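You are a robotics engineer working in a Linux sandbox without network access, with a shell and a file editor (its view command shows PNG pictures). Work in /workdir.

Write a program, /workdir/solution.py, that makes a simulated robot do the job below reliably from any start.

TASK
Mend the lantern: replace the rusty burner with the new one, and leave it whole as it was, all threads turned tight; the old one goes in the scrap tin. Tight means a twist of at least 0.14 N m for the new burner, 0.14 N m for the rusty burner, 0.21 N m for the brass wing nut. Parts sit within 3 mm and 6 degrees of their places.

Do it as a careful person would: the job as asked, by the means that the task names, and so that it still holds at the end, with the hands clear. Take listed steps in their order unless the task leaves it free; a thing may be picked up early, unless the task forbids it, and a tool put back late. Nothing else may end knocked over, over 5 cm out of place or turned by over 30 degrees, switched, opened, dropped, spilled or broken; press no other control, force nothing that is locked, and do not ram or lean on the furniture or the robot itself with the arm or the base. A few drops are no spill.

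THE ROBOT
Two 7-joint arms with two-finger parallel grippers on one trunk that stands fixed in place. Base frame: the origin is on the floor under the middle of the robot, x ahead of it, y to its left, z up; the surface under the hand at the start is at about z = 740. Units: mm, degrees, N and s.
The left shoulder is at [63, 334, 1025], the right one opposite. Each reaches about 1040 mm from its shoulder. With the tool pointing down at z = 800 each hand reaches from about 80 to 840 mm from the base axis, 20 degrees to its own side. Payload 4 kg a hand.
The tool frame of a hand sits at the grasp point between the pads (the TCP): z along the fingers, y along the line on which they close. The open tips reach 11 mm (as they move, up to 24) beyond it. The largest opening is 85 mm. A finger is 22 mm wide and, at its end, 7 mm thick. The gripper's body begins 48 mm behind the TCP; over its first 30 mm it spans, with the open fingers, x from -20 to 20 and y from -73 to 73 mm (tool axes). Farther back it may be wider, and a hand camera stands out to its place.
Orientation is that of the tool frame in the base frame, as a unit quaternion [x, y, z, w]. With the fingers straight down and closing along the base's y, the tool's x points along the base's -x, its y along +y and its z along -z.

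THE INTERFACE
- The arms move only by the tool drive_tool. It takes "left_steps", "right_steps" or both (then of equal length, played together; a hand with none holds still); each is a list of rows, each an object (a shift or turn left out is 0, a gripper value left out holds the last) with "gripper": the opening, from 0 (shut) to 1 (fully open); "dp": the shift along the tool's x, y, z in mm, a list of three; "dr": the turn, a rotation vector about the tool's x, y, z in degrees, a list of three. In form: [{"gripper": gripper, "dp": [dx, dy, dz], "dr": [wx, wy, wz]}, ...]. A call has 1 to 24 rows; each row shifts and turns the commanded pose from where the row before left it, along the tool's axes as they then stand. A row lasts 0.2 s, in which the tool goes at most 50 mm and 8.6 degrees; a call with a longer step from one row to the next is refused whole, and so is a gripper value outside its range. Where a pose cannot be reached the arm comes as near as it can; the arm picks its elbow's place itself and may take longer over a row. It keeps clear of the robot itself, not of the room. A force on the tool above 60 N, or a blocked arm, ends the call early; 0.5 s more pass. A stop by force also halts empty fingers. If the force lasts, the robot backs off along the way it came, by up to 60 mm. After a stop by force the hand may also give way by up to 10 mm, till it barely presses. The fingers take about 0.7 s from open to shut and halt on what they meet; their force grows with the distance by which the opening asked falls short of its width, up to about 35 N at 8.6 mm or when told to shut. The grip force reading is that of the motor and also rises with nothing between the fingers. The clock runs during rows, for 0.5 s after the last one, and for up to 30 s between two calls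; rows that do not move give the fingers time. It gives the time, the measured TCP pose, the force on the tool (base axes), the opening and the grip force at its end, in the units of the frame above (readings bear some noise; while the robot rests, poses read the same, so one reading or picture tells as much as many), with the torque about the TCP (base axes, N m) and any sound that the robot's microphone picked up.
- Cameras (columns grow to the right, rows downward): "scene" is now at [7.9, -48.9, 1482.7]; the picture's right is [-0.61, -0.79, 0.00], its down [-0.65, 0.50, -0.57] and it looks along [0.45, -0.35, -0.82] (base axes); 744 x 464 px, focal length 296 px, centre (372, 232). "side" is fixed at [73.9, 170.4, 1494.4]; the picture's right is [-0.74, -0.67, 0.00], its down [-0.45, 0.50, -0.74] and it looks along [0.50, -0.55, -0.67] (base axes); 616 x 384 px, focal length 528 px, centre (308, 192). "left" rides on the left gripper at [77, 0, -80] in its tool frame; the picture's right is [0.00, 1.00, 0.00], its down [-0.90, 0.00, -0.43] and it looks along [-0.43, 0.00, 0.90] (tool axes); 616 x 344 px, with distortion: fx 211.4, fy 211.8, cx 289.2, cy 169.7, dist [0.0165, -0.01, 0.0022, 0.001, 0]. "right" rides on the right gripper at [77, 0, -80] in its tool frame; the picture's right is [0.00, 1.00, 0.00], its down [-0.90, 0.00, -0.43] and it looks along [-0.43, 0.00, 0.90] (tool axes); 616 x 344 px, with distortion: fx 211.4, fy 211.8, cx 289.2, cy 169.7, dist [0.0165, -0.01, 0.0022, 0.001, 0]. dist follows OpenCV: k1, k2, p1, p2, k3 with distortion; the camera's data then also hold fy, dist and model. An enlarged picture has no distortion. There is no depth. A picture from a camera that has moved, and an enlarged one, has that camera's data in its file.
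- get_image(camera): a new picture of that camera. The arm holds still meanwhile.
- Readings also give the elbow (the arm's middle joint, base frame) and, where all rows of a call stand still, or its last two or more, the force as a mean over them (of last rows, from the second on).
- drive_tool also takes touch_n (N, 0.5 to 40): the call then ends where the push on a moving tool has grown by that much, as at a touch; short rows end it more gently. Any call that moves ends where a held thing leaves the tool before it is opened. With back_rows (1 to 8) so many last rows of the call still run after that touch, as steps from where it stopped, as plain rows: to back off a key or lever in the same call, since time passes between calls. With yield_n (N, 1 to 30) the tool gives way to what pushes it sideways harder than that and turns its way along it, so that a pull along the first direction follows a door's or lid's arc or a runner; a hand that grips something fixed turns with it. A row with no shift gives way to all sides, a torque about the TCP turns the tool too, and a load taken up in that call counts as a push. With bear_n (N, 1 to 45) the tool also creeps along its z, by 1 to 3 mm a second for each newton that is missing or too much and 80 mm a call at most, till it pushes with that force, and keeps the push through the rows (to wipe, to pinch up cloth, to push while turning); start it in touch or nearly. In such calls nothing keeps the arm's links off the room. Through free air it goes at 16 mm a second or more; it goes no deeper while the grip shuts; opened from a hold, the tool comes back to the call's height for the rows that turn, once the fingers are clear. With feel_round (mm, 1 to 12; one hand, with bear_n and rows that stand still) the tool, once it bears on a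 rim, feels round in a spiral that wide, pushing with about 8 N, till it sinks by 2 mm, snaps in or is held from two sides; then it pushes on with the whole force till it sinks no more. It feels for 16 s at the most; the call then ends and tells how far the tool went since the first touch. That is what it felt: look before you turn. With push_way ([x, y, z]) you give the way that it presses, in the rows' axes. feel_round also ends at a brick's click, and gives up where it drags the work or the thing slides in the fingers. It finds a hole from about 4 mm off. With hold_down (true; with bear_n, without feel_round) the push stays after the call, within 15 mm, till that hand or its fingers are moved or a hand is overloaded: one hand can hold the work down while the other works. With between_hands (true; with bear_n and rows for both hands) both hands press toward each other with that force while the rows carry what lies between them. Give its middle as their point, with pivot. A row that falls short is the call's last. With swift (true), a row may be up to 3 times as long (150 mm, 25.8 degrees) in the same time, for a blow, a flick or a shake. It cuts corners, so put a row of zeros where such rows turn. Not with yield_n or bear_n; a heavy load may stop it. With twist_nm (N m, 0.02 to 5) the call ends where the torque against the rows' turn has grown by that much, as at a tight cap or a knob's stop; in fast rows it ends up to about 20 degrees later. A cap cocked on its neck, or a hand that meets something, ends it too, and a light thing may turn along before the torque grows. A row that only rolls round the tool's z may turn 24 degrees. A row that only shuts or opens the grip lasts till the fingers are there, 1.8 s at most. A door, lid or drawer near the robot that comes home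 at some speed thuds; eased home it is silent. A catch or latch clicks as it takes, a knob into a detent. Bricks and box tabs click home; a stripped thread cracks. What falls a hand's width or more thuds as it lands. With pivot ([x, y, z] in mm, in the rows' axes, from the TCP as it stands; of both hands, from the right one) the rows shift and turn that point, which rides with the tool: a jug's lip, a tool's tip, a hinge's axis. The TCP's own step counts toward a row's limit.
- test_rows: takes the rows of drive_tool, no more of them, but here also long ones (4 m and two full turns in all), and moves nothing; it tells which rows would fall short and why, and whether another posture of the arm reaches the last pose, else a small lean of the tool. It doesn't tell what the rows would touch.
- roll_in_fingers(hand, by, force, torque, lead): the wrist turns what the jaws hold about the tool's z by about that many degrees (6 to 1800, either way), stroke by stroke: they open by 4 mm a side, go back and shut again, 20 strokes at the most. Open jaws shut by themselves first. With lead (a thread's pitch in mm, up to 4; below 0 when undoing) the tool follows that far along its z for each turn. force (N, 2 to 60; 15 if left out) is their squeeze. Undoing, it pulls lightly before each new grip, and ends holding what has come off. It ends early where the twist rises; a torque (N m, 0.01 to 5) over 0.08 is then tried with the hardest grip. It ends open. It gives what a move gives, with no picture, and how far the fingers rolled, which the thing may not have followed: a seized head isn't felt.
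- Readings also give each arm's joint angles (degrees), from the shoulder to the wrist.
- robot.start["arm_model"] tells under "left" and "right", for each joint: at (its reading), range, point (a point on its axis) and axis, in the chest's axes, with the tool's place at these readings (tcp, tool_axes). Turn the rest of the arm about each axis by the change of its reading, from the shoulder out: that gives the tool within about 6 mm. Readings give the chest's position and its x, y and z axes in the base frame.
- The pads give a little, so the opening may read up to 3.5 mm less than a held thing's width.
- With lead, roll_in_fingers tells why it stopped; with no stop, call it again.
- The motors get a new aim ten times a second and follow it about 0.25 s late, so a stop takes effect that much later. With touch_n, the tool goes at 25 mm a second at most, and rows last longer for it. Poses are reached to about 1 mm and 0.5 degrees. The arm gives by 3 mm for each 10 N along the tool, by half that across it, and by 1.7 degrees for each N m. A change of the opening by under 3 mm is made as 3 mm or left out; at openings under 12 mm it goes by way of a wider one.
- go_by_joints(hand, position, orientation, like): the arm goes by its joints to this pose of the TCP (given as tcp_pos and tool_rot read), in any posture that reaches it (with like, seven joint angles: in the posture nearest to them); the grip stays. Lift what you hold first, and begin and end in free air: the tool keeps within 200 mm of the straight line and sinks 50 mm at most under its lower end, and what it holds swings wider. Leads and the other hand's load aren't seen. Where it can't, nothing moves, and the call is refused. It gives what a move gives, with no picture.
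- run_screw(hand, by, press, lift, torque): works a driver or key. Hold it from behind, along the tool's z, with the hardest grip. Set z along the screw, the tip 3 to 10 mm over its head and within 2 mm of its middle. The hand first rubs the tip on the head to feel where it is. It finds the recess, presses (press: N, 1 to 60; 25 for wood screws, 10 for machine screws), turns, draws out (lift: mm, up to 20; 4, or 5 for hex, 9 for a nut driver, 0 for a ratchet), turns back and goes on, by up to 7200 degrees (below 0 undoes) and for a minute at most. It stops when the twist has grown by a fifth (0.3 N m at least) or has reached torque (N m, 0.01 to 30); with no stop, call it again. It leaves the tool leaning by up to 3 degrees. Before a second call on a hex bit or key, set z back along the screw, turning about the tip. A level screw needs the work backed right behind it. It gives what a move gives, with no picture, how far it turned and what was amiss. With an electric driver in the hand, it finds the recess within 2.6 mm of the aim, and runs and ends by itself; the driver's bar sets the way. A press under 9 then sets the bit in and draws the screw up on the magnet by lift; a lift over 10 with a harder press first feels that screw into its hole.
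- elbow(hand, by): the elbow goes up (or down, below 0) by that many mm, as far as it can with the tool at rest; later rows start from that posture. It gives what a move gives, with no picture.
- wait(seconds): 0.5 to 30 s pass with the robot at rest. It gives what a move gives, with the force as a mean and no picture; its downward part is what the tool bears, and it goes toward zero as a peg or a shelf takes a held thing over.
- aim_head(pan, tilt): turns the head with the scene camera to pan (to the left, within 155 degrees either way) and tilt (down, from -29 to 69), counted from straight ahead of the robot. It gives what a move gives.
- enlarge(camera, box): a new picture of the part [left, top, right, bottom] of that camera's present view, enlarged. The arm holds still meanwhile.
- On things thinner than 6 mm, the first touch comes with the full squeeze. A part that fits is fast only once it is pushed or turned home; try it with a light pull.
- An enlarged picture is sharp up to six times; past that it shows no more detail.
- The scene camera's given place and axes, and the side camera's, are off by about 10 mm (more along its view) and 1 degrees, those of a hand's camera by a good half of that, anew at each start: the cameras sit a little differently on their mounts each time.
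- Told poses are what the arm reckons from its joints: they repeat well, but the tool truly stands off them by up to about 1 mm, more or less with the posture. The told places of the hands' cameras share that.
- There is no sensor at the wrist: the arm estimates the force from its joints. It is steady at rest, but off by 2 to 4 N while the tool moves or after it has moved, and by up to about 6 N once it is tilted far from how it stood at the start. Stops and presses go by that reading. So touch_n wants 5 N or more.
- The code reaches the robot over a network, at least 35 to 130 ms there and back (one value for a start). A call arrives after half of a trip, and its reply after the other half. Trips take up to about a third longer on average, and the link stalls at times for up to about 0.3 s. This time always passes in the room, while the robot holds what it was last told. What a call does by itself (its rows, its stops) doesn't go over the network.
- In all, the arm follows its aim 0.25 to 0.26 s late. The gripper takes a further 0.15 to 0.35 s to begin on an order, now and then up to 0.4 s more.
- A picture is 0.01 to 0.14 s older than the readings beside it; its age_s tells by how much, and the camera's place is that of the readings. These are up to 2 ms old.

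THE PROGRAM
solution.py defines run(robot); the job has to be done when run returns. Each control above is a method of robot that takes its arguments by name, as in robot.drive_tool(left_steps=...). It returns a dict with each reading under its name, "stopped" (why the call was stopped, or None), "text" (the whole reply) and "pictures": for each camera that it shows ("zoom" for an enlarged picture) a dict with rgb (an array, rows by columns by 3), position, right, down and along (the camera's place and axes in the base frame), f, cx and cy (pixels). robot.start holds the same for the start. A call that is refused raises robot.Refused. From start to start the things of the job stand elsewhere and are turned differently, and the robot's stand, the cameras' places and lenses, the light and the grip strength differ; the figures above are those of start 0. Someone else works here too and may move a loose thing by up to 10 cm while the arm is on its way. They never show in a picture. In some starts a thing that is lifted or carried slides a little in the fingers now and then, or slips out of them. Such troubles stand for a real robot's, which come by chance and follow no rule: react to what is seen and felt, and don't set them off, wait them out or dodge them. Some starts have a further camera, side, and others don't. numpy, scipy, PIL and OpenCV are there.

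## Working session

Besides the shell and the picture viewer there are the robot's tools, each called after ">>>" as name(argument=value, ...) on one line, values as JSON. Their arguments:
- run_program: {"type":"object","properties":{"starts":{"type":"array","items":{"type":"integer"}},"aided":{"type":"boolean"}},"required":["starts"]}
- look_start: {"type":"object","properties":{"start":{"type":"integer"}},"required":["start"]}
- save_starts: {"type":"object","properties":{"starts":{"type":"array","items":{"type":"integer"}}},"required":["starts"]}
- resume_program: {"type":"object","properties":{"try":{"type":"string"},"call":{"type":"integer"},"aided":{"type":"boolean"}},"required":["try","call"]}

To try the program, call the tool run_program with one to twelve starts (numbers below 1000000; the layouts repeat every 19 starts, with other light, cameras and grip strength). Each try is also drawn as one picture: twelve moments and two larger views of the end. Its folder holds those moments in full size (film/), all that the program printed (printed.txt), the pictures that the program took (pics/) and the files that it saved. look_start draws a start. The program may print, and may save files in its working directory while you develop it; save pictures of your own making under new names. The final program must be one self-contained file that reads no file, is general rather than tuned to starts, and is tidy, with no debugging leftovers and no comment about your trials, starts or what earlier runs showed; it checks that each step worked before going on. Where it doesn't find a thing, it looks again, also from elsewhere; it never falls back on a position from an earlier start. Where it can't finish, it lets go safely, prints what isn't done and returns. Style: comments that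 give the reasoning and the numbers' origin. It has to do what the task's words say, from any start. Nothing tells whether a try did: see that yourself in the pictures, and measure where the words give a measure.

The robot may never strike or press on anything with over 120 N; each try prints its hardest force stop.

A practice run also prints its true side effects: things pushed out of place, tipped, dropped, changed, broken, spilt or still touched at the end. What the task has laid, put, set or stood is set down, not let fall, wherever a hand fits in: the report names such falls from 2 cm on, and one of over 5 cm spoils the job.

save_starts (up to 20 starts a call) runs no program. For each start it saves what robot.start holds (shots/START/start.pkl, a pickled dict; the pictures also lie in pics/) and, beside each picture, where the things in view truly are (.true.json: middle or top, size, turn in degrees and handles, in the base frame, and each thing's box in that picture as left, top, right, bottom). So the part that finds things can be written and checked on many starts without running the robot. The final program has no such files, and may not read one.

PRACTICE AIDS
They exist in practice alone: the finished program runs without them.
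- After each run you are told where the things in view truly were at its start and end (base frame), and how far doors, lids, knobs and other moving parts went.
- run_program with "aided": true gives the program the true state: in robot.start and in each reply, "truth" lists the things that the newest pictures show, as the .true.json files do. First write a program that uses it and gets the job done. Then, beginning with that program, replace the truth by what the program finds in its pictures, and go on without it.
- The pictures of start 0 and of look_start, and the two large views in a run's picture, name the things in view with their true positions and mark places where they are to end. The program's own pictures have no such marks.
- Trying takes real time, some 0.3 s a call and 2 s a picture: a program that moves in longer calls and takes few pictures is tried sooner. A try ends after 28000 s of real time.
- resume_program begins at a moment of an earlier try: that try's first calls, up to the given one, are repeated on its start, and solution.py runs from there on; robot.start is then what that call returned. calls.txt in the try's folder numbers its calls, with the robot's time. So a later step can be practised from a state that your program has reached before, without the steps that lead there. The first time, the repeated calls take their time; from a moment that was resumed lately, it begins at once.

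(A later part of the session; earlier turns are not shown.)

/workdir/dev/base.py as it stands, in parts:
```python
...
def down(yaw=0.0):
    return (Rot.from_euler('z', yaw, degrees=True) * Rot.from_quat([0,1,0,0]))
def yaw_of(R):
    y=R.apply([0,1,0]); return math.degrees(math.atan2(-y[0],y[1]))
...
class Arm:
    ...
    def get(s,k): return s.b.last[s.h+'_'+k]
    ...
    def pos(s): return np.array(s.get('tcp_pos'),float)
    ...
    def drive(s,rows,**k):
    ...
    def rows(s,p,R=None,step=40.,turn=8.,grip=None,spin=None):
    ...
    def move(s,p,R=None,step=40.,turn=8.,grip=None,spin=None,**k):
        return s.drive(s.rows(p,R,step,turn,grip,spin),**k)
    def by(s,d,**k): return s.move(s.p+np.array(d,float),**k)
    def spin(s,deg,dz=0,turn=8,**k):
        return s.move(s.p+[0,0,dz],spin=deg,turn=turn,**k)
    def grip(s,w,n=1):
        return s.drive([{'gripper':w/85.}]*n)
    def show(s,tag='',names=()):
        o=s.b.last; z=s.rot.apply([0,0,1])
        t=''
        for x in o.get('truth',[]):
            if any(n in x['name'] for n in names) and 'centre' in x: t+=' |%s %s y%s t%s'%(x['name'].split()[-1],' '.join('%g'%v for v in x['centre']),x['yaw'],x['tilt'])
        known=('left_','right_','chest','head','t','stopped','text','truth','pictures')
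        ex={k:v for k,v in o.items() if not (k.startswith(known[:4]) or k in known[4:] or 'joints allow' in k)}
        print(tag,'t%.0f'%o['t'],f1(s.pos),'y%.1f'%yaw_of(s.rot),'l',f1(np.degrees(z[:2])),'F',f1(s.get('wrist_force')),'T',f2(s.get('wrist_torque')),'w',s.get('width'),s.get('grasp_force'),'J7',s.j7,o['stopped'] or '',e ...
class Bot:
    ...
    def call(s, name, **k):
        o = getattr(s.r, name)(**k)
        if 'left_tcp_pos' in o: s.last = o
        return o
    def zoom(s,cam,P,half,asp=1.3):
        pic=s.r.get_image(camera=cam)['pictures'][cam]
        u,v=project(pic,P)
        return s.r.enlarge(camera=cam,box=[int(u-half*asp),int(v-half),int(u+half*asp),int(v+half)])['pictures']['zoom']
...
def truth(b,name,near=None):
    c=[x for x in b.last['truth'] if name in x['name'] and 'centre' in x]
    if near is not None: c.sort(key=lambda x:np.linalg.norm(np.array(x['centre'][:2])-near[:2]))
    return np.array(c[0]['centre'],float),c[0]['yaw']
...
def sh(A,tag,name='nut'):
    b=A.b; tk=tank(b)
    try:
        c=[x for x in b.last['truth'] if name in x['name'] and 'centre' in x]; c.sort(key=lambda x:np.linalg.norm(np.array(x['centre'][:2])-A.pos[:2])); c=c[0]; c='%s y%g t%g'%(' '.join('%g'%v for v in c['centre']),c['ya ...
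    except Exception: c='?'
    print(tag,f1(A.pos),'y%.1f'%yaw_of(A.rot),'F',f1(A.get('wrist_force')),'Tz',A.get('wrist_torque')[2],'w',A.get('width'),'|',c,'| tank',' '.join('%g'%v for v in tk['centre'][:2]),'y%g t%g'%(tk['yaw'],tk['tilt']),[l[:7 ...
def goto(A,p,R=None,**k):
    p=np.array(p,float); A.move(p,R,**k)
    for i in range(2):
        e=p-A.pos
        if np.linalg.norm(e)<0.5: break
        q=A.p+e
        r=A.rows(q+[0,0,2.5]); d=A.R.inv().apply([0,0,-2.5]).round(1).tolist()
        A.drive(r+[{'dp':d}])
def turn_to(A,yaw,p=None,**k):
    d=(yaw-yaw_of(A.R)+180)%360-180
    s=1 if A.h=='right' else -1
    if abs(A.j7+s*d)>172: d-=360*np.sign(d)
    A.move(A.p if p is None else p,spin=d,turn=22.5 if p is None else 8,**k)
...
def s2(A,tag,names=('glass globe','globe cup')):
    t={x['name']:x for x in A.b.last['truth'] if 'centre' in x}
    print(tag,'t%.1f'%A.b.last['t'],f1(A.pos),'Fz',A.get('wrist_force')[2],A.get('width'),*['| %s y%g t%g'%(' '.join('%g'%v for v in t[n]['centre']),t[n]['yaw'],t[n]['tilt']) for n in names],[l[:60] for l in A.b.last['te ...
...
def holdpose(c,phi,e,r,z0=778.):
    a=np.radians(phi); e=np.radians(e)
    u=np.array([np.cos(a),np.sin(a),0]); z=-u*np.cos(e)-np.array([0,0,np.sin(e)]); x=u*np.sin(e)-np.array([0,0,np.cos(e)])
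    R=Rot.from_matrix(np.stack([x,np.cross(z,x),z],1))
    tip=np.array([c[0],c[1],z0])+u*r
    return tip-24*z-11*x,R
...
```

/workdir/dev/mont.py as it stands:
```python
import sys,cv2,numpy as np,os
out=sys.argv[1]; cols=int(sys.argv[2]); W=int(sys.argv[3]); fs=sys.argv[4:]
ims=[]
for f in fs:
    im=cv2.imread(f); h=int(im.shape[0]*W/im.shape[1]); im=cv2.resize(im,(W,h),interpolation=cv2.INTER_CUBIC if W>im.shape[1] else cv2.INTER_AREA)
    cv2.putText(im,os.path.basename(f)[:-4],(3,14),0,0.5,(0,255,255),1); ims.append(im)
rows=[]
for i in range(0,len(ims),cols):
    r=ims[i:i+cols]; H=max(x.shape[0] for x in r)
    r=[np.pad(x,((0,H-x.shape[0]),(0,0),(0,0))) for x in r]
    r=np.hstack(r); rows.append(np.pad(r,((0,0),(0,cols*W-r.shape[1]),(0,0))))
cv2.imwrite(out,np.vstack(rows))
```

>>> resume_program(try="runs/018_start0", call=394, aided=true)

```text
start 0: the program ran to its end; ended at 639 s after 36 calls; force stops 0; side effects: lantern tank is still touched; lantern burner is still touched; picture: runs/020_start0/film.png
truly, at the start (base frame, mm): lantern tank middle [519.0, -271.0, 820.0], turned -95.0 degrees; globe cup middle [519.0, -271.0, 805.0], turned -95.0 degrees; glass globe middle [519.0, -271.0, 842.0], turned -95.0 degrees; lantern hood middle [519.0, -271.0, 913.0], turned -95.0 degrees; new burner middle [530.0, -48.0, 759.0], turned -162.0 degrees; brass wing nut middle [524.0, -211.0, 896.0], turned -95.0 degrees; brass wing nut middle [514.0, -331.0, 896.0], turned -95.0 degrees; rusty burner middle [519.0, -271.0, 802.0], turned -95.0 degrees; scrap tin top [575.0, -450.0, 744.0], turned -90.0 degrees
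truly, at the end (base frame, mm): lantern tank middle [539.0, -291.0, 820.0], turned -88.0 degrees; globe cup middle [437.0, -400.0, 746.0], turned -86.0 degrees; glass globe middle [351.0, -275.0, 781.0], turned -87.0 degrees; lantern hood middle [379.0, -381.0, 777.0], turned -86.0 degrees; new burner middle [540.0, -285.0, 824.0], turned -154.0 degrees; brass wing nut middle [400.0, -500.0, 750.0], turned -117.0 degrees; brass wing nut middle [400.0, -560.0, 750.0], turned -116.0 degrees; rusty burner middle [574.0, -450.0, 763.0], turned 19.0 degrees; scrap tin top [575.0, -450.0, 744.0], turned -90.0 degrees; scrap tin middle [575.0, -450.0, 757.0], turned -90.0 degrees; lantern leaflet middle [835.0, -544.0, 873.0], turned -96.0 degrees
-0.9 1.8 0.9] Tz 0.15 w 34.0 | 541 -284 811 y-154 t5 | tank 539 -291 y-88 t0 ['stopped in row 7 (right hand): the force on the tool changed by as muc']
up [543.6 -285.2 835.0] y148.8 F [-0.6 1.6 -0.3] Tz 0.11 w 34.0 | 542 -284 825 y-154 t5 | tank 539 -291 y-88 t0 
over [3, 0] [544.2 -285.9 827.9] y148.8 F [0.1 0.6 0.6] Tz 0.04 w 34.0 | 542 -285 817 y-154 t5 | tank 539 -291 y-88 t0 
touch [544.2 -286.0 821.1] y148.8 F [-0.2 1.3 -1.1] Tz -0.02 w 34.0 | 543 -285 811 y-154 t3 | tank 539 -291 y-88 t0 ['stopped in row 8 (right hand): the force on the tool changed by as muc']
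up [544.8 -286.4 835.7] y148.8 F [0.5 2.0 -3.5] Tz -0.02 w 34.0 | 543 -285 825 y-154 t3 | tank 539 -291 y-88 t0 
over [4, 0] [545.5 -286.8 827.9] y148.8 F [0.7 0.3 -0.1] Tz -0.17 w 34.0 | 544 -286 818 y-154 t3 | tank 539 -291 y-88 t0 
touch [545.1 -286.6 820.8] y148.8 F [0.2 1.7 1.2] Tz -0.13 w 34.0 | 544 -286 810 y-154 t3 | tank 539 -291 y-88 t0 ['stopped in row 8 (right hand): the force on the tool changed by as muc']
up [546.0 -286.4 835.3] y148.8 F [-0.7 1.9 -0.8] Tz 0.03 w 34.0 | 545 -285 825 y-154 t3 | tank 539 -291 y-88 t0 
over [0, 3] [542.1 -282.3 827.3] y148.8 F [-0.6 0.9 0.3] Tz 0.14 w 34.0 | 541 -282 817 y-154 t3 | tank 539 -291 y-88 t0 
touch [542.3 -282.9 821.3] y148.8 F [-0.7 1.5 1.8] Tz -0.06 w 34.0 | 541 -282 811 y-154 t3 | tank 539 -291 y-88 t0 ['stopped in row 7 (right hand): the force on the tool changed by as muc']
up [542.1 -283.1 835.4] y148.8 F [0.5 1.1 -1.3] Tz -0.04 w 34.0 | 541 -282 825 y-154 t3 | tank 539 -291 y-88 t0 
over [0, -2] [541.7 -287.9 828.3] y148.8 F [-0.8 0.0 -0.9] Tz 0.04 w 34.0 | 540 -287 818 y-154 t3 | tank 539 -291 y-88 t0 
touch [541.5 -287.8 821.1] y148.8 F [0.0 -0.4 0.6] Tz -0.09 w 34.0 | 540 -287 811 y-154 t3 | tank 539 -291 y-88 t0 ['stopped in row 8 (right hand): the force on the tool changed by as muc']
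up [542.1 -288.9 834.7] y148.8 F [1.1 1.9 -1.4] Tz -0.06 w 34.0 | 541 -288 824 y-154 t3 | tank 539 -291 y-88 t0 
over [0, 0] [541.7 -286.0 828.4] y148.8 F [-0.9 1.3 0.3] Tz -0.08 w 34.0 | 540 -285 818 y-154 t3 | tank 539 -291 y-88 t0 
touch [541.6 -285.2 821.2] y148.8 F [-0.3 1.1 0.5] Tz 0.0 w 34.0 | 540 -284 811 y-154 t3 | tank 539 -291 y-88 t0 ['stopped in row 8 (right hand): the force on the tool changed by as muc']
up [541.7 -286.6 834.5] y148.8 F [-1.1 1.1 -2.1] Tz -0.11 w 34.0 | 540 -286 824 y-154 t3 | tank 539 -291 y-88 t0 
L t639 [534.9 -217.3 792.3] y-85.8 l [3.2 -46.8] F [0.9 -1.9 19.5] T [0.12 -0.05 -0.11] w 15.0 34.5 J7 -128.8
```

```bash
cd /workdir && head -8 runs/020_start0/printed.txt | cut -c1-190;  tail -1 runs/020_start0/calls.txt
```

```text
post [534.9 -213.5 793.5] y-85.8 F [1.1 -0.5 1.1] Tz -0.01 w 15.0 | 540 -286 820 y-86 t0 | tank 540 -286 y-86 t0 
press [534.7 -213.4 793.2] y-85.8 F [-2.8 5.8 19.9] Tz 0.04 w 15.0 | 540 -286 820 y-86 t0 | tank 540 -286 y-86 t0 
[468.0, 307.0, 1127.0] [4.3, 76.7, -56.7, 83.9, 23.1, 7.8, -129.0]
over [0, 0] [542.0 -286.0 827.7] y148.8 F [-0.2 0.8 0.3] Tz -0.05 w 34.0 | 540 -285 818 y-153 t0 | tank 540 -286 y-86 t0 
touch [542.3 -286.8 816.4] y148.8 F [-0.3 0.8 0.3] Tz 0.06 w 34.0 | 541 -286 807 y-153 t0 | tank 541 -286 y-86 t0 ['stopped in row 12 (right hand): the force on the tool changed by as mu']
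up [542.4 -287.2 829.4] y148.8 F [0.1 1.1 -0.6] Tz 0.05 w 34.0 | 540 -286 819 y-154 t5 | tank 540 -291 y-88 t0 
over [2, 0] [543.6 -285.9 827.8] y148.8 F [0.0 0.5 -1.2] Tz 0.01 w 34.0 | 541 -285 817 y-154 t5 | tank 539 -291 y-88 t0 
touch [542.9 -285.3 821.3] y148.8 F [-0.9 1.8 0.9] Tz 0.15 w 34.0 | 541 -284 811 y-154 t5 | tank 539 -291 y-88 t0 ['stopped in row 7 (right hand): the force on the tool changed by as muc']
430 639.3 s drive_tool
```

```bash
cd /workdir && sed -n 395,410p runs/020_start0/calls.txt; python dev/mont.py /tmp/m.png 1 900 $(ls runs/020_start0/pics/*zoom.png | tail -1) 
```

```text
395 596.4 s drive_tool
396 598.4 s drive_tool
397 599.9 s drive_tool
398 601.3 s drive_tool
399 602.9 s drive_tool
400 603.0 s get_image
401 603.1 s enlarge
402 603.9 s drive_tool
403 606.8 s drive_tool
404 608.3 s drive_tool
405 609.9 s drive_tool
406 611.8 s drive_tool
407 612.5 s drive_tool
408 613.5 s drive_tool
409 614.4 s drive_tool
410 615.4 s drive_tool
```

View /tmp/m.png

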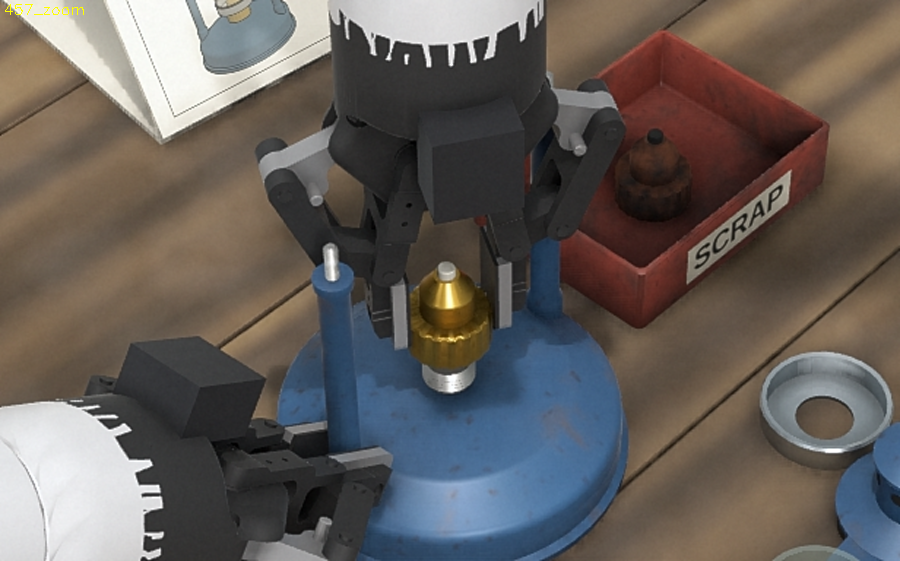

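```bash
cd /workdir && cat dev/base.py > solution.py; cat >> solution.py <<'E'
def run(robot):
    b=Bot(robot); A=b.R; L=b.L
    A.R=down(yaw_of(A.rot))
    L.grip(30); L.by([0,0,25],step=10); L.p=L.pos; print(L.pos); L.by([0,0,815-L.pos[2]]); L.grip(0); sh(L,'L','new')
    c,y=truth(b,'tank')
    for k in range(12):
        o=A.spin(-110,dz=-0.6,turn=10,twist_nm=0.3); sh(A,'turn','new')
        if o['stopped']: break
        A.grip(42); A.move([c[0],c[1],820-0.6*k],down(y+180+55),turn=15); A.grip(0); sh(A,'grip','new')
    for k in range(12):
        A.spin(-5); o=b.call('wait',seconds=0.5); sh(A,'more','new')
    A.grip(42); sh(A,'open','new')
    L.show('L')
E
```

```text
(no output)
```

>>> resume_program(try="runs/020_start0", call=403, aided=true)

```text
start 0: the program ran to its end; ended at 663 s after 42 calls; force stops 0; side effects: lantern tank is still touched; picture: runs/021_start0/film.png
truly, at the start (base frame, mm): lantern tank middle [519.0, -271.0, 820.0], turned -95.0 degrees; globe cup middle [519.0, -271.0, 805.0], turned -95.0 degrees; glass globe middle [519.0, -271.0, 842.0], turned -95.0 degrees; lantern hood middle [519.0, -271.0, 913.0], turned -95.0 degrees; new burner middle [530.0, -48.0, 759.0], turned -162.0 degrees; brass wing nut middle [524.0, -211.0, 896.0], turned -95.0 degrees; brass wing nut middle [514.0, -331.0, 896.0], turned -95.0 degrees; rusty burner middle [519.0, -271.0, 802.0], turned -95.0 degrees; scrap tin top [575.0, -450.0, 744.0], turned -90.0 degrees
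truly, at the end (base frame, mm): lantern tank middle [529.0, -283.0, 820.0], turned -99.0 degrees; globe cup middle [437.0, -400.0, 746.0], turned -86.0 degrees; glass globe middle [351.0, -275.0, 781.0], turned -87.0 degrees; lantern hood middle [379.0, -381.0, 777.0], turned -86.0 degrees; new burner middle [529.0, -283.0, 805.0], turned 99.0 degrees; brass wing nut middle [400.0, -500.0, 750.0], turned -117.0 degrees; brass wing nut middle [400.0, -560.0, 750.0], turned -116.0 degrees; rusty burner middle [574.0, -450.0, 763.0], turned 19.0 degrees; scrap tin top [575.0, -450.0, 744.0], turned -90.0 degrees; scrap tin middle [575.0, -450.0, 757.0], turned -90.0 degrees; lantern leaflet middle [835.0, -544.0, 873.0], turned -96.0 degrees
 y-85 t0 
grip [540.4 -285.1 819.9] y150.1 F [0.9 2.1 -1.8] Tz -0.03 w 33.7 | 541 -286 807 y98 t0 | tank 541 -286 y-84 t0 
turn [541.4 -285.2 819.4] y39.8 F [1.4 1.8 -1.4] Tz -0.02 w 33.7 | 541 -286 806 y-13 t0 | tank 541 -286 y-84 t0 
grip [541.2 -285.1 818.7] y149.9 F [-1.0 2.3 -0.1] Tz -0.01 w 33.7 | 541 -286 806 y-12 t0 | tank 541 -286 y-84 t0 
turn [541.4 -285.2 818.1] y40.0 F [1.2 0.3 -0.4] Tz -0.01 w 33.7 | 541 -286 805 y-122 t0 | tank 541 -286 y-84 t0 
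grip [540.9 -285.1 818.2] y150.0 F [-0.3 0.9 -0.1] Tz -0.21 w 34.0 | 541 -286 805 y-122 t0 | tank 541 -286 y-84 t0 
turn [541.5 -284.9 817.6] y68.2 F [0.0 1.5 -0.3] Tz 0.07 w 34.0 | 541 -286 805 y156 t0 | tank 541 -286 y-84 t0 ['stopped in row 9 (right hand): the torque grew by the amount asked; th']
more [541.6 -284.9 817.6] y63.2 F [-1.3 1.5 -0.2] Tz 0.07 w 34.0 | 541 -286 805 y151 t0 | tank 541 -286 y-84 t0 
more [541.7 -284.9 817.6] y58.2 F [-0.9 1.2 -0.5] Tz 0.07 w 34.0 | 541 -286 805 y146 t0 | tank 541 -286 y-84 t0 
more [541.8 -285.0 817.5] y53.2 F [0.2 -0.2 -1.1] Tz 0.01 w 34.0 | 541 -286 805 y141 t0 | tank 541 -286 y-84 t0 
more [541.8 -285.0 817.5] y48.3 F [-0.4 1.2 -1.2] Tz 0.01 w 34.0 | 541 -286 805 y136 t0 | tank 541 -286 y-84 t0 
more [541.9 -285.0 817.5] y43.2 F [-0.3 0.2 -0.2] Tz -0.11 w 34.0 | 541 -286 805 y131 t0 | tank 541 -286 y-84 t0 
more [542.0 -285.0 817.5] y38.3 F [0.9 1.9 0.4] Tz -0.11 w 34.0 | 541 -286 805 y126 t0 | tank 541 -286 y-84 t0 
more [542.0 -285.0 817.4] y33.0 F [0.1 1.5 0.3] Tz 0.16 w 34.0 | 541 -286 805 y121 t0 | tank 541 -286 y-84 t0 
more [541.8 -285.3 817.2] y28.1 F [-0.6 1.0 -0.2] Tz -0.09 w 34.0 | 541 -286 804 y116 t0 | tank 541 -286 y-84 t0 
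more [541.3 -284.8 817.4] y23.7 F [-3.0 1.7 0.2] Tz 0.21 w 34.0 | 541 -285 805 y111 t0 | tank 541 -285 y-87 t0 
more [539.5 -284.6 817.4] y19.1 F [-4.2 2.6 1.7] Tz 0.56 w 34.0 | 539 -285 805 y107 t0 | tank 539 -285 y-91 t0 
more [538.2 -283.4 817.8] y14.7 F [-8.2 0.3 1.9] Tz 0.78 w 34.0 | 538 -284 805 y102 t0 | tank 538 -284 y-96 t0 
more [536.1 -282.2 817.8] y10.1 F [-10.3 2.7 3.5] Tz 1.01 w 34.0 | 535 -282 805 y98 t0 | tank 536 -282 y-100 t0 
open [531.2 -283.9 817.0] y11.7 F [-3.0 0.9 -0.6] Tz 0.12 w 41.5 | 529 -283 805 y99 t0 | tank 529 -283 y-99 t0 
L t663 [536.5 -212.5 815.4] y-85.7 l [3.3 -45.9] F [3.6 0.7 0.0] T [0.39 -0.13 0.05] w 11.9 35.0 J7 -129.6  {'right hand out of reach, approached as far as the arm can': "row 1 (row 1: the arm can't take that pose from this posture; short by 0.0 mm and 3.0 degrees)"}
```

```bash
cd /workdir && cat runs/021_start0/printed.txt | cut -c1-190;  tail -1 runs/021_start0/calls.txt
```

```text
[ 534.  -213.9  803.5]
L [534.2 -213.8 814.7] y-85.8 F [1.5 -1.3 -0.6] Tz -0.07 w 11.9 | 541 -286 807 y-153 t0 | tank 541 -286 y-85 t0 
turn [540.6 -286.7 816.0] y38.3 F [-1.9 -1.1 0.1] Tz 0.0 w 34.0 | 542 -286 807 y97 t0 | tank 542 -286 y-85 t0 
grip [540.4 -285.1 819.9] y150.1 F [0.9 2.1 -1.8] Tz -0.03 w 33.7 | 541 -286 807 y98 t0 | tank 541 -286 y-84 t0 
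turn [541.4 -285.2 819.4] y39.8 F [1.4 1.8 -1.4] Tz -0.02 w 33.7 | 541 -286 806 y-13 t0 | tank 541 -286 y-84 t0 
grip [541.2 -285.1 818.7] y149.9 F [-1.0 2.3 -0.1] Tz -0.01 w 33.7 | 541 -286 806 y-12 t0 | tank 541 -286 y-84 t0 
turn [541.4 -285.2 818.1] y40.0 F [1.2 0.3 -0.4] Tz -0.01 w 33.7 | 541 -286 805 y-122 t0 | tank 541 -286 y-84 t0 
grip [540.9 -285.1 818.2] y150.0 F [-0.3 0.9 -0.1] Tz -0.21 w 34.0 | 541 -286 805 y-122 t0 | tank 541 -286 y-84 t0 
turn [541.5 -284.9 817.6] y68.2 F [0.0 1.5 -0.3] Tz 0.07 w 34.0 | 541 -286 805 y156 t0 | tank 541 -286 y-84 t0 ['stopped in row 9 (right hand): the torque grew by the amount asked; th']
more [541.6 -284.9 817.6] y63.2 F [-1.3 1.5 -0.2] Tz 0.07 w 34.0 | 541 -286 805 y151 t0 | tank 541 -286 y-84 t0 
more [541.7 -284.9 817.6] y58.2 F [-0.9 1.2 -0.5] Tz 0.07 w 34.0 | 541 -286 805 y146 t0 | tank 541 -286 y-84 t0 
more [541.8 -285.0 817.5] y53.2 F [0.2 -0.2 -1.1] Tz 0.01 w 34.0 | 541 -286 805 y141 t0 | tank 541 -286 y-84 t0 
more [541.8 -285.0 817.5] y48.3 F [-0.4 1.2 -1.2] Tz 0.01 w 34.0 | 541 -286 805 y136 t0 | tank 541 -286 y-84 t0 
more [541.9 -285.0 817.5] y43.2 F [-0.3 0.2 -0.2] Tz -0.11 w 34.0 | 541 -286 805 y131 t0 | tank 541 -286 y-84 t0 
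more [542.0 -285.0 817.5] y38.3 F [0.9 1.9 0.4] Tz -0.11 w 34.0 | 541 -286 805 y126 t0 | tank 541 -286 y-84 t0 
more [542.0 -285.0 817.4] y33.0 F [0.1 1.5 0.3] Tz 0.16 w 34.0 | 541 -286 805 y121 t0 | tank 541 -286 y-84 t0 
more [541.8 -285.3 817.2] y28.1 F [-0.6 1.0 -0.2] Tz -0.09 w 34.0 | 541 -286 804 y116 t0 | tank 541 -286 y-84 t0 
more [541.3 -284.8 817.4] y23.7 F [-3.0 1.7 0.2] Tz 0.21 w 34.0 | 541 -285 805 y111 t0 | tank 541 -285 y-87 t0 
more [539.5 -284.6 817.4] y19.1 F [-4.2 2.6 1.7] Tz 0.56 w 34.0 | 539 -285 805 y107 t0 | tank 539 -285 y-91 t0 
more [538.2 -283.4 817.8] y14.7 F [-8.2 0.3 1.9] Tz 0.78 w 34.0 | 538 -284 805 y102 t0 | tank 538 -284 y-96 t0 
more [536.1 -282.2 817.8] y10.1 F [-10.3 2.7 3.5] Tz 1.01 w 34.0 | 535 -282 805 y98 t0 | tank 536 -282 y-100 t0 
open [531.2 -283.9 817.0] y11.7 F [-3.0 0.9 -0.6] Tz 0.12 w 41.5 | 529 -283 805 y99 t0 | tank 529 -283 y-99 t0 
L t663 [536.5 -212.5 815.4] y-85.7 l [3.3 -45.9] F [3.6 0.7 0.0] T [0.39 -0.13 0.05] w 11.9 35.0 J7 -129.6  {'right hand out of reach, approached as far as the arm can': "row 1 (row 1: the a
445 662.8 s drive_tool
```

```bash
cd /workdir && cat dev/base.py > solution.py; cat >> solution.py <<'E'
def run(robot):
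    b=Bot(robot); A=b.R; L=b.L
    A.R=down(yaw_of(A.rot))
    c,y=truth(b,'tank')
    for k in range(4):
        A.grip(42); A.move([c[0],c[1],818-0.6*k],down(y+180+55),turn=15); A.grip(0); sh(A,'grip','new')
        o=A.spin(-110,dz=-0.6,turn=10); sh(A,'turn','new')
    A.grip(42); A.move([c[0],c[1],816],down(y+180+55),turn=15); A.grip(0); sh(A,'grip','new')
    for k in range(22):
        A.spin(-5); sh(A,'more','new')
        if A.get('wrist_torque')[2]>0.9: break
    A.grip(42); sh(A,'open','new')
    L.show('L')
E
```

```text
(no output)
```

>>> resume_program(try="runs/021_start0", call=420, aided=true)

```text
start 0: the program ran to its end; ended at 694 s after 42 calls; force stops 0; side effects: lantern tank is still touched; picture: runs/022_start0/film.png
truly, at the start (base frame, mm): lantern tank middle [519.0, -271.0, 820.0], turned -95.0 degrees; globe cup middle [519.0, -271.0, 805.0], turned -95.0 degrees; glass globe middle [519.0, -271.0, 842.0], turned -95.0 degrees; lantern hood middle [519.0, -271.0, 913.0], turned -95.0 degrees; new burner middle [530.0, -48.0, 759.0], turned -162.0 degrees; brass wing nut middle [524.0, -211.0, 896.0], turned -95.0 degrees; brass wing nut middle [514.0, -331.0, 896.0], turned -95.0 degrees; rusty burner middle [519.0, -271.0, 802.0], turned -95.0 degrees; scrap tin top [575.0, -450.0, 744.0], turned -90.0 degrees
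truly, at the end (base frame, mm): lantern tank middle [534.0, -286.0, 820.0], turned -91.0 degrees; globe cup middle [437.0, -400.0, 746.0], turned -86.0 degrees; glass globe middle [351.0, -275.0, 781.0], turned -87.0 degrees; lantern hood middle [379.0, -381.0, 777.0], turned -86.0 degrees; new burner middle [534.0, -286.0, 802.0], turned 23.0 degrees; brass wing nut middle [400.0, -500.0, 750.0], turned -117.0 degrees; brass wing nut middle [400.0, -560.0, 750.0], turned -116.0 degrees; rusty burner middle [574.0, -450.0, 763.0], turned 19.0 degrees; scrap tin top [575.0, -450.0, 744.0], turned -90.0 degrees; scrap tin middle [575.0, -450.0, 757.0], turned -90.0 degrees; lantern leaflet middle [835.0, -544.0, 873.0], turned -96.0 degrees
86 802 y66 t0 | tank 541 -286 y-85 t0 
more [541.3 -285.7 816.2] y136.0 F [0.9 1.2 -0.7] Tz 0.07 w 33.7 | 541 -286 802 y61 t0 | tank 541 -286 y-85 t0 
more [541.4 -285.8 816.1] y130.8 F [-0.3 0.7 -1.5] Tz -0.08 w 33.7 | 541 -286 802 y56 t0 | tank 541 -286 y-85 t0 
more [541.4 -285.7 816.1] y125.9 F [0.2 1.2 0.1] Tz 0.05 w 33.7 | 541 -286 802 y51 t0 | tank 541 -286 y-85 t0 
more [541.4 -285.7 816.1] y121.3 F [-1.0 1.3 0.4] Tz 0.08 w 33.7 | 541 -286 802 y47 t0 | tank 541 -286 y-85 t0 
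more [541.3 -285.7 816.1] y116.2 F [0.3 0.8 -0.9] Tz 0.29 w 33.7 | 541 -286 802 y41 t0 | tank 541 -286 y-85 t0 
more [540.9 -285.8 816.1] y111.3 F [-1.7 -0.4 0.1] Tz 0.1 w 33.7 | 540 -286 802 y37 t0 | tank 540 -286 y-85 t0 
more [540.7 -285.8 816.1] y106.3 F [0.5 1.3 1.7] Tz 0.25 w 33.7 | 540 -286 802 y31 t0 | tank 540 -286 y-85 t0 
more [539.9 -285.6 815.8] y101.4 F [-0.6 0.3 -0.2] Tz 0.1 w 33.7 | 540 -285 802 y27 t0 | tank 540 -285 y-87 t0 
more [539.0 -285.6 815.8] y96.9 F [-3.6 2.3 1.1] Tz 0.54 w 33.7 | 538 -285 802 y23 t0 | tank 538 -285 y-91 t0 
more [538.7 -286.6 815.5] y91.6 F [-5.4 -0.8 1.8] Tz 0.51 w 34.0 | 538 -285 802 y23 t0 | tank 538 -285 y-91 t0 
more [538.4 -287.0 815.4] y86.5 F [-5.6 -1.5 0.1] Tz 0.27 w 34.0 | 538 -285 802 y23 t0 | tank 538 -285 y-91 t0 
more [538.4 -286.8 815.3] y81.3 F [-5.2 -0.3 0.0] Tz 0.33 w 34.0 | 538 -285 802 y23 t0 | tank 538 -285 y-91 t0 
more [538.4 -286.8 815.3] y76.6 F [-4.3 2.2 -0.2] Tz 0.37 w 33.7 | 539 -285 802 y23 t0 | tank 539 -285 y-91 t0 
more [538.7 -286.4 815.2] y71.4 F [-5.5 1.2 -1.6] Tz 0.25 w 33.7 | 539 -285 802 y23 t0 | tank 539 -285 y-90 t0 
more [538.5 -285.8 815.2] y66.6 F [-5.2 0.9 -1.0] Tz 0.35 w 34.0 | 539 -285 802 y23 t0 | tank 539 -285 y-91 t0 
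more [538.3 -285.3 815.0] y61.8 F [-5.6 0.6 0.1] Tz 0.36 w 33.7 | 538 -285 802 y23 t0 | tank 538 -285 y-91 t0 
more [538.6 -285.3 815.0] y56.7 F [-6.5 1.7 -1.1] Tz 0.44 w 34.0 | 538 -286 802 y23 t0 | tank 538 -286 y-91 t0 
more [538.8 -284.9 815.1] y51.7 F [-7.3 1.2 1.1] Tz 0.34 w 34.0 | 538 -286 802 y23 t0 | tank 538 -286 y-91 t0 
more [538.8 -284.8 815.1] y46.5 F [-4.7 2.1 -1.1] Tz 0.29 w 34.0 | 537 -286 802 y23 t0 | tank 537 -286 y-91 t0 
more [539.0 -285.0 815.4] y41.2 F [-5.0 3.2 -0.1] Tz 0.13 w 33.7 | 537 -287 802 y23 t0 | tank 537 -287 y-91 t0 
open [538.3 -284.8 815.2] y41.2 F [-1.3 0.5 -0.8] Tz -0.08 w 42.5 | 534 -286 802 y23 t0 | tank 534 -286 y-91 t0 
L t694 [533.0 -214.3 814.9] y-86.1 l [3.1 -45.9] F [0.7 0.3 0.6] T [0.24 -0.27 -0.18] w 11.9 35.1 J7 -129.4
```

```bash
cd /workdir && cat runs/022_start0/printed.txt | cut -c1-190 | head -20;  tail -1 runs/022_start0/calls.txt
```

```text
grip [540.9 -285.4 817.9] y150.9 F [1.9 0.5 -0.9] Tz 0.03 w 33.7 | 541 -286 805 y156 t0 | tank 541 -286 y-84 t0 
turn [541.3 -285.4 817.4] y40.6 F [0.3 1.3 0.3] Tz -0.08 w 33.7 | 541 -286 804 y46 t0 | tank 541 -286 y-84 t0 
grip [541.7 -285.7 817.7] y151.0 F [0.2 2.7 0.0] Tz -0.08 w 33.7 | 541 -286 804 y46 t0 | tank 541 -286 y-84 t0 
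turn [541.0 -285.8 817.1] y40.9 F [-0.6 1.1 -0.5] Tz 0.01 w 33.7 | 541 -286 803 y-64 t0 | tank 541 -286 y-85 t0 
grip [541.5 -285.6 816.9] y151.0 F [0.5 1.8 -1.1] Tz -0.13 w 33.7 | 541 -286 803 y-64 t0 | tank 541 -286 y-84 t0 
turn [541.0 -285.8 816.4] y40.9 F [0.3 1.2 -0.6] Tz 0.01 w 33.7 | 541 -286 803 y-175 t0 | tank 541 -286 y-85 t0 
grip [541.2 -285.6 816.8] y150.7 F [1.8 1.7 -0.9] Tz 0.01 w 34.0 | 540 -286 803 y-174 t0 | tank 540 -286 y-84 t0 
turn [540.5 -285.7 816.2] y41.0 F [1.5 -0.6 -0.2] Tz 0.05 w 34.0 | 541 -286 802 y76 t0 | tank 541 -286 y-85 t0 
grip [541.7 -285.5 816.2] y150.9 F [-0.4 1.0 -0.7] Tz -0.04 w 33.7 | 541 -286 802 y76 t0 | tank 541 -286 y-84 t0 
more [541.3 -285.9 816.2] y145.9 F [0.0 3.4 -0.1] Tz -0.15 w 33.7 | 541 -286 802 y71 t0 | tank 541 -286 y-85 t0 
more [541.3 -285.9 816.2] y140.8 F [0.2 2.5 -1.4] Tz -0.06 w 33.7 | 541 -286 802 y66 t0 | tank 541 -286 y-85 t0 
more [541.3 -285.7 816.2] y136.0 F [0.9 1.2 -0.7] Tz 0.07 w 33.7 | 541 -286 802 y61 t0 | tank 541 -286 y-85 t0 
more [541.4 -285.8 816.1] y130.8 F [-0.3 0.7 -1.5] Tz -0.08 w 33.7 | 541 -286 802 y56 t0 | tank 541 -286 y-85 t0 
more [541.4 -285.7 816.1] y125.9 F [0.2 1.2 0.1] Tz 0.05 w 33.7 | 541 -286 802 y51 t0 | tank 541 -286 y-85 t0 
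more [541.4 -285.7 816.1] y121.3 F [-1.0 1.3 0.4] Tz 0.08 w 33.7 | 541 -286 802 y47 t0 | tank 541 -286 y-85 t0 
more [541.3 -285.7 816.1] y116.2 F [0.3 0.8 -0.9] Tz 0.29 w 33.7 | 541 -286 802 y41 t0 | tank 541 -286 y-85 t0 
more [540.9 -285.8 816.1] y111.3 F [-1.7 -0.4 0.1] Tz 0.1 w 33.7 | 540 -286 802 y37 t0 | tank 540 -286 y-85 t0 
more [540.7 -285.8 816.1] y106.3 F [0.5 1.3 1.7] Tz 0.25 w 33.7 | 540 -286 802 y31 t0 | tank 540 -286 y-85 t0 
more [539.9 -285.6 815.8] y101.4 F [-0.6 0.3 -0.2] Tz 0.1 w 33.7 | 540 -285 802 y27 t0 | tank 540 -285 y-87 t0 
more [539.0 -285.6 815.8] y96.9 F [-3.6 2.3 1.1] Tz 0.54 w 33.7 | 538 -285 802 y23 t0 | tank 538 -285 y-91 t0 
462 694.0 s drive_tool
```

```bash
cd /workdir && cat >> dev/base.py <<'E'
def settle(A,p,R=None,**k):
    A.move(p,R,**k); e=A.p-A.pos
    if np.linalg.norm(e)>2: A.p=A.pos; A.move(p,**k)
def pick(A,name,z,yaw,opn,near=None):
    b=A.b; c,y=truth(b,name,near)
    A.move([c[0],c[1],A.p[2]],step=30); turn_to(A,yaw); A.grip(opn); A.move([c[0],c[1],z+10],step=25); goto(A,[c[0],c[1],z],step=10); A.grip(0); sh(A,'got',name); A.by([0,0,15],step=5); sh(A,'up',name)
def align(A,name,xy,z):
    for i in range(3):
        n,_=truth(A.b,name,A.pos); e=np.array(xy[:2])-n[:2]
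        if i and np.linalg.norm(e)<0.8: break
        q=A.p+[e[0],e[1],0]; q[2]=z
        A.drive(A.rows(q+[0,0,3],step=20)+[{'dp':A.R.inv().apply([0,0,-3]).round(1).tolist()}])
E
cat dev/base.py > solution.py; cat >> solution.py <<'E'
def run(robot):
    b=Bot(robot); A=b.R; L=b.L
    A.R=down(yaw_of(A.rot))
    A.move([A.p[0],A.p[1],960],step=25)
    L.grip(30); L.by([0,60,45])
    c,y=truth(b,'tank')
    for r in (50,47,44,41,38,44):
        p,R=holdpose(c,130,30,r)
        if r==50: L.move(p+[-40,50,50],R,grip=0)
        L.move(p+[0,0,10],R); L.by([0,0,-25],step=1.5,touch_n=5); print(r,'z of corner',778+L.pos[2]-p[2],L.get('elbow'),L.get('joint angles')); sh(L,'L','new')
        L.by([0,0,12])
    L.by([0,0,-25],step=1.5,touch_n=5)
    L.drive([{}]*5,bear_n=25,hold_down=True,push_way=R.inv().apply([0,0,-1]).round(3).tolist()); sh(L,'press','new')
    for i in range(6):
        o=b.call('wait',seconds=0.5); print(o['left_wrist_force'],o['left_wrist_torque'],o['right_wrist_force'],o['right_wrist_torque'])
    c,y=truth(b,'tank')
    pick(A,'cup',762,y+180-45,66); A.by([0,0,160],step=25); A.move([c[0],c[1],A.p[2]],step=25); A.move([c[0],c[1],850],step=20); align(A,'cup',c,850); sh(A,'over','cup')
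    A.by([0,0,-18],step=6); A.by([0,0,-20],step=2,touch_n=6); sh(A,'set','cup'); A.grip(64); A.by([0,0,130],step=25); sh(A,'left','cup')
    pick(A,'glass',825,y+180,60); A.by([0,0,160],step=25); A.move([c[0],c[1],A.p[2]],step=25); A.move([c[0],c[1],905],step=20)
    for d in ([4,0],[3,0],[2,0],[0,3],[0,2],[0,0]):
        c,y=truth(b,'tank')
        align(A,'glass',c[:2]+d,903); s2(A,'over %s'%d); A.by([0,0,-25],step=2,touch_n=6); s2(A,'set')
        if d!=[0,0]: A.move([A.p[0],A.p[1],903],step=8)
    A.grip(60); A.by([0,0,80]); s2(A,'left')
E
```

```text
(no output)
```

>>> resume_program(try="runs/022_start0", call=462, aided=true)

```text
start 0: the program ran to its end; ended at 820 s after 89 calls; force stops 0; side effects: lantern tank is still touched; picture: runs/023_start0/film.png
truly, at the start (base frame, mm): lantern tank middle [519.0, -271.0, 820.0], turned -95.0 degrees; globe cup middle [519.0, -271.0, 805.0], turned -95.0 degrees; glass globe middle [519.0, -271.0, 842.0], turned -95.0 degrees; lantern hood middle [519.0, -271.0, 913.0], turned -95.0 degrees; new burner middle [530.0, -48.0, 759.0], turned -162.0 degrees; brass wing nut middle [524.0, -211.0, 896.0], turned -95.0 degrees; brass wing nut middle [514.0, -331.0, 896.0], turned -95.0 degrees; rusty burner middle [519.0, -271.0, 802.0], turned -95.0 degrees; scrap tin top [575.0, -450.0, 744.0], turned -90.0 degrees
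truly, at the end (base frame, mm): lantern tank middle [536.0, -289.0, 820.0], turned -91.0 degrees; globe cup middle [536.0, -288.0, 805.0], turned -90.0 degrees; glass globe middle [536.0, -289.0, 842.0], turned -87.0 degrees; lantern hood middle [374.0, -384.0, 777.0], turned -85.0 degrees; new burner middle [536.0, -289.0, 802.0], turned 22.0 degrees; brass wing nut middle [400.0, -500.0, 750.0], turned -117.0 degrees; brass wing nut middle [400.0, -560.0, 750.0], turned -116.0 degrees; rusty burner middle [574.0, -450.0, 763.0], turned 19.0 degrees; scrap tin top [575.0, -450.0, 744.0], turned -90.0 degrees; scrap tin middle [575.0, -450.0, 757.0], turned -90.0 degrees; lantern leaflet middle [835.0, -544.0, 873.0], turned -96.0 degrees
.22, 0.01, 0.01]
got [436.9 -401.3 761.9] y43.5 F [-0.8 0.2 6.6] Tz 0.02 w 52.7 | 438 -400 747 y-90 t0 | tank 535 -288 y-91 t0 
up [435.4 -400.7 773.6] y43.4 F [-1.1 1.1 -1.2] Tz -0.11 w 52.7 | 437 -400 758 y-90 t0 | tank 535 -288 y-91 t0 
over [533.1 -288.8 851.3] y43.5 F [-0.4 1.5 0.5] Tz 0.02 w 52.7 | 534 -288 836 y-90 t0 | tank 535 -288 y-91 t0 
set [533.1 -289.3 820.8] y43.5 F [1.7 0.8 1.4] Tz -0.05 w 52.7 | 534 -288 806 y-90 t0 | tank 535 -288 y-91 t0 ['stopped in row 8 (right hand): the force on the tool changed by as muc']
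left [533.3 -289.4 950.6] y43.5 F [-0.2 0.4 -1.5] Tz -0.15 w 63.9 | 534 -288 805 y-90 t0 | tank 535 -289 y-91 t0 
got [350.7 -274.9 824.4] y88.9 F [-0.3 1.0 0.0] Tz 0.02 w 43.2 | 351 -275 781 y-87 t0 | tank 536 -289 y-91 t0 
up [351.3 -275.3 839.5] y88.9 F [-0.8 -0.3 -1.7] Tz -0.01 w 43.2 | 351 -275 796 y-87 t0 | tank 536 -289 y-91 t0 
over [4, 0] t788.6 [539.4 -289.9 902.7] Fz 0.1 43.2 | 539 -290 859 y-87 t0 | 534 -288 805 y-90 t0 
set t790.6 [540.3 -289.6 896.0] Fz -0.3 43.2 | 540 -289 853 y-87 t0 | 534 -288 805 y-90 t0 ['stopped in row 7 (right hand): the force on the tool changed']
over [3, 0] t792.3 [539.1 -289.6 903.1] Fz 0.4 43.2 | 539 -289 860 y-87 t0 | 534 -288 805 y-90 t0 
set t794.2 [540.1 -290.0 896.1] Fz 0.5 43.2 | 540 -290 853 y-87 t0 | 534 -288 805 y-90 t0 ['stopped in row 7 (right hand): the force on the tool changed']
over [2, 0] t797.0 [538.3 -289.0 902.5] Fz -1.4 43.2 | 538 -289 859 y-87 t0 | 534 -288 805 y-90 t0 
set t798.9 [539.1 -289.3 896.1] Fz -1.3 43.2 | 539 -289 853 y-87 t0 | 534 -288 805 y-90 t0 ['stopped in row 6 (right hand): the force on the tool changed']
over [0, 3] t802.7 [536.1 -285.5 902.7] Fz -0.2 43.2 | 536 -285 859 y-87 t0 | 534 -288 805 y-90 t0 
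set t804.7 [537.5 -285.5 896.3] Fz -0.2 43.2 | 537 -285 853 y-87 t0 | 535 -288 805 y-90 t0 ['stopped in row 7 (right hand): the force on the tool changed']
over [0, 2] t808.4 [537.0 -287.2 902.6] Fz -1.2 43.2 | 537 -287 859 y-87 t0 | 535 -288 805 y-90 t0 
set t810.2 [537.0 -287.5 896.0] Fz -2.2 43.2 | 537 -287 853 y-87 t0 | 535 -288 805 y-90 t0 ['stopped in row 6 (right hand): the force on the tool changed']
over [0, 0] t814.0 [536.0 -289.3 902.9] Fz -1.5 43.2 | 536 -289 860 y-87 t0 | 535 -288 805 y-90 t0 
set t816.9 [536.2 -289.0 885.1] Fz 0.2 43.2 | 536 -289 842 y-87 t0 | 536 -288 805 y-90 t0 ['stopped in row 12 (right hand): the force on the tool change']
left t819.8 [535.9 -289.8 964.3] Fz -1.2 59.8 | 536 -289 842 y-87 t0 | 536 -288 805 y-90 t0
```

```bash
cd /workdir && cat runs/023_start0/printed.txt | cut -c1-160 | head -50;  tail -1 runs/023_start0/calls.txt
```

```text
50 z of corner 776.7737205583711 [390.0, 143.1, 1208.0] [30.5, 64.7, -36.1, 105.0, -18.6, -48.7, -138.4]
L [492.7 -235.5 798.3] y-50.0 F [-2.1 0.2 0.7] Tz 0.18 w 0.0 | 534 -286 802 y22 t0 | tank 534 -286 y-91 t0 ['stopped in row 11 (left hand): the force on the too
47 z of corner 777.3737205583712 [390.8, 142.0, 1204.9] [30.5, 65.2, -36.4, 104.6, -18.1, -49.4, -138.2]
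L [493.9 -238.5 798.9] y-50.0 F [-0.9 -0.2 -0.4] Tz 0.12 w 0.0 | 534 -286 802 y22 t0 | tank 534 -286 y-91 t0 ['stopped in row 11 (left hand): the force on the t
44 z of corner 777.7737205583711 [389.9, 140.9, 1205.0] [30.8, 65.2, -36.3, 103.9, -18.9, -48.9, -137.3]
L [495.9 -241.1 799.3] y-50.1 F [0.1 -1.2 1.1] Tz 0.13 w 0.0 | 534 -286 802 y22 t0 | tank 534 -286 y-91 t0 ['stopped in row 11 (left hand): the force on the too
41 z of corner 778.3737205583712 [391.9, 143.1, 1202.9] [30.3, 65.4, -36.8, 103.4, -18.6, -48.5, -137.2]
L [498.4 -242.7 799.9] y-50.1 F [-0.4 -1.4 0.2] Tz 0.15 w 0.0 | 534 -286 802 y22 t0 | tank 534 -286 y-91 t0 ['stopped in row 10 (left hand): the force on the to
38 z of corner 778.7737205583711 [390.0, 141.1, 1206.0] [30.8, 65.1, -36.7, 102.7, -20.1, -47.3, -136.1]
L [499.0 -245.6 800.3] y-50.1 F [-2.1 -1.6 3.7] Tz 0.36 w 0.0 | 534 -286 802 y22 t0 | tank 534 -286 y-91 t0 ['stopped in row 9 (left hand): the force on the too
44 z of corner 777.4737205583712 [393.0, 144.1, 1203.0] [30.2, 65.5, -37.2, 104.1, -19.2, -49.3, -136.7]
L [496.1 -239.7 799.0] y-49.7 F [0.3 -1.1 1.3] Tz 0.03 w 0.0 | 534 -286 802 y22 t0 | tank 534 -286 y-91 t0 ['stopped in row 10 (left hand): the force on the too
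press [497.2 -241.7 798.6] y-49.6 F [-6.3 5.8 24.2] Tz 0.19 w 0.0 | 535 -288 802 y22 t0 | tank 535 -288 y-91 t0 
[-6.3, 6.0, 24.1] [0.28, -0.2, 0.19] [-0.6, 1.2, 0.2] [-0.25, 0.03, 0.01]
[-6.2, 6.0, 24.0] [0.27, -0.19, 0.17] [-0.7, 1.0, 0.3] [-0.22, 0.02, 0.0]
[-6.3, 6.0, 23.9] [0.27, -0.22, 0.17] [-0.6, 1.1, 0.3] [-0.24, 0.0, 0.02]
[-6.4, 6.0, 24.0] [0.26, -0.22, 0.2] [-0.8, 1.1, 0.3] [-0.25, -0.02, 0.01]
[-6.4, 6.0, 24.0] [0.27, -0.21, 0.19] [-0.7, 1.1, 0.2] [-0.25, 0.03, 0.02]
[-6.1, 6.1, 24.1] [0.29, -0.2, 0.14] [-0.7, 1.0, 0.3] [-0.22, 0.01, 0.01]
got [436.9 -401.3 761.9] y43.5 F [-0.8 0.2 6.6] Tz 0.02 w 52.7 | 438 -400 747 y-90 t0 | tank 535 -288 y-91 t0 
up [435.4 -400.7 773.6] y43.4 F [-1.1 1.1 -1.2] Tz -0.11 w 52.7 | 437 -400 758 y-90 t0 | tank 535 -288 y-91 t0 
over [533.1 -288.8 851.3] y43.5 F [-0.4 1.5 0.5] Tz 0.02 w 52.7 | 534 -288 836 y-90 t0 | tank 535 -288 y-91 t0 
set [533.1 -289.3 820.8] y43.5 F [1.7 0.8 1.4] Tz -0.05 w 52.7 | 534 -288 806 y-90 t0 | tank 535 -288 y-91 t0 ['stopped in row 8 (right hand): the force on the 
left [533.3 -289.4 950.6] y43.5 F [-0.2 0.4 -1.5] Tz -0.15 w 63.9 | 534 -288 805 y-90 t0 | tank 535 -289 y-91 t0 
got [350.7 -274.9 824.4] y88.9 F [-0.3 1.0 0.0] Tz 0.02 w 43.2 | 351 -275 781 y-87 t0 | tank 536 -289 y-91 t0 
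up [351.3 -275.3 839.5] y88.9 F [-0.8 -0.3 -1.7] Tz -0.01 w 43.2 | 351 -275 796 y-87 t0 | tank 536 -289 y-91 t0 
over [4, 0] t788.6 [539.4 -289.9 902.7] Fz 0.1 43.2 | 539 -290 859 y-87 t0 | 534 -288 805 y-90 t0 
set t790.6 [540.3 -289.6 896.0] Fz -0.3 43.2 | 540 -289 853 y-87 t0 | 534 -288 805 y-90 t0 ['stopped in row 7 (right hand): the force on the tool changed']
over [3, 0] t792.3 [539.1 -289.6 903.1] Fz 0.4 43.2 | 539 -289 860 y-87 t0 | 534 -288 805 y-90 t0 
set t794.2 [540.1 -290.0 896.1] Fz 0.5 43.2 | 540 -290 853 y-87 t0 | 534 -288 805 y-90 t0 ['stopped in row 7 (right hand): the force on the tool changed']
over [2, 0] t797.0 [538.3 -289.0 902.5] Fz -1.4 43.2 | 538 -289 859 y-87 t0 | 534 -288 805 y-90 t0 
set t798.9 [539.1 -289.3 896.1] Fz -1.3 43.2 | 539 -289 853 y-87 t0 | 534 -288 805 y-90 t0 ['stopped in row 6 (right hand): the force on the tool changed']
over [0, 3] t802.7 [536.1 -285.5 902.7] Fz -0.2 43.2 | 536 -285 859 y-87 t0 | 534 -288 805 y-90 t0 
set t804.7 [537.5 -285.5 896.3] Fz -0.2 43.2 | 537 -285 853 y-87 t0 | 535 -288 805 y-90 t0 ['stopped in row 7 (right hand): the force on the tool changed']
over [0, 2] t808.4 [537.0 -287.2 902.6] Fz -1.2 43.2 | 537 -287 859 y-87 t0 | 535 -288 805 y-90 t0 
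set t810.2 [537.0 -287.5 896.0] Fz -2.2 43.2 | 537 -287 853 y-87 t0 | 535 -288 805 y-90 t0 ['stopped in row 6 (right hand): the force on the tool changed']
over [0, 0] t814.0 [536.0 -289.3 902.9] Fz -1.5 43.2 | 536 -289 860 y-87 t0 | 535 -288 805 y-90 t0 
set t816.9 [536.2 -289.0 885.1] Fz 0.2 43.2 | 536 -289 842 y-87 t0 | 536 -288 805 y-90 t0 ['stopped in row 12 (right hand): the force on the tool change']
left t819.8 [535.9 -289.8 964.3] Fz -1.2 59.8 | 536 -289 842 y-87 t0 | 536 -288 805 y-90 t0 
551 819.8 s drive_tool
```

```bash
cd /workdir && cat dev/base.py > solution.py; cat >> solution.py <<'E'
def s3(A,tag): s2(A,tag,('lantern hood','glass globe','lantern tank'))
def run(robot):
    b=Bot(robot); A=b.R; L=b.L
    A.R=down(yaw_of(A.rot))
    h,hy=truth(b,'hood')
    pick(A,'hood',789,hy+180,55); A.by([0,0,170],step=25)
    c,y=truth(b,'tank'); h,hy=truth(b,'hood')
    A.move([c[0],c[1],A.p[2]],down(yaw_of(A.R)+y-hy),step=25); s3(A,'over')
    off=truth(b,'hood')[0]-A.pos; b.zoom('right',[c[0],c[1],890],110)
    u=np.array([np.cos(np.radians(y)),np.sin(np.radians(y))]); v=np.array([-u[1],u[0]]); Y=yaw_of(A.R)
    for d,dy in ((0*u,0),(1*u,0),(2*u,0),(3*u,0),(1*v,0),(2*v,0),(3*v,0),(0*u,1),(0*u,2),(0*u,3)):
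        A.move([c[0]-off[0]+d[0],c[1]-off[1]+d[1],950],down(Y+dy),step=8)
        A.by([0,0,-32],step=2,touch_n=6); s3(A,'set %s %s'%(d.round(1),dy))
        A.move([A.p[0],A.p[1],950],step=8)
    b.zoom('right',[c[0],c[1],890],110)
E
```

```text
(no output)
```

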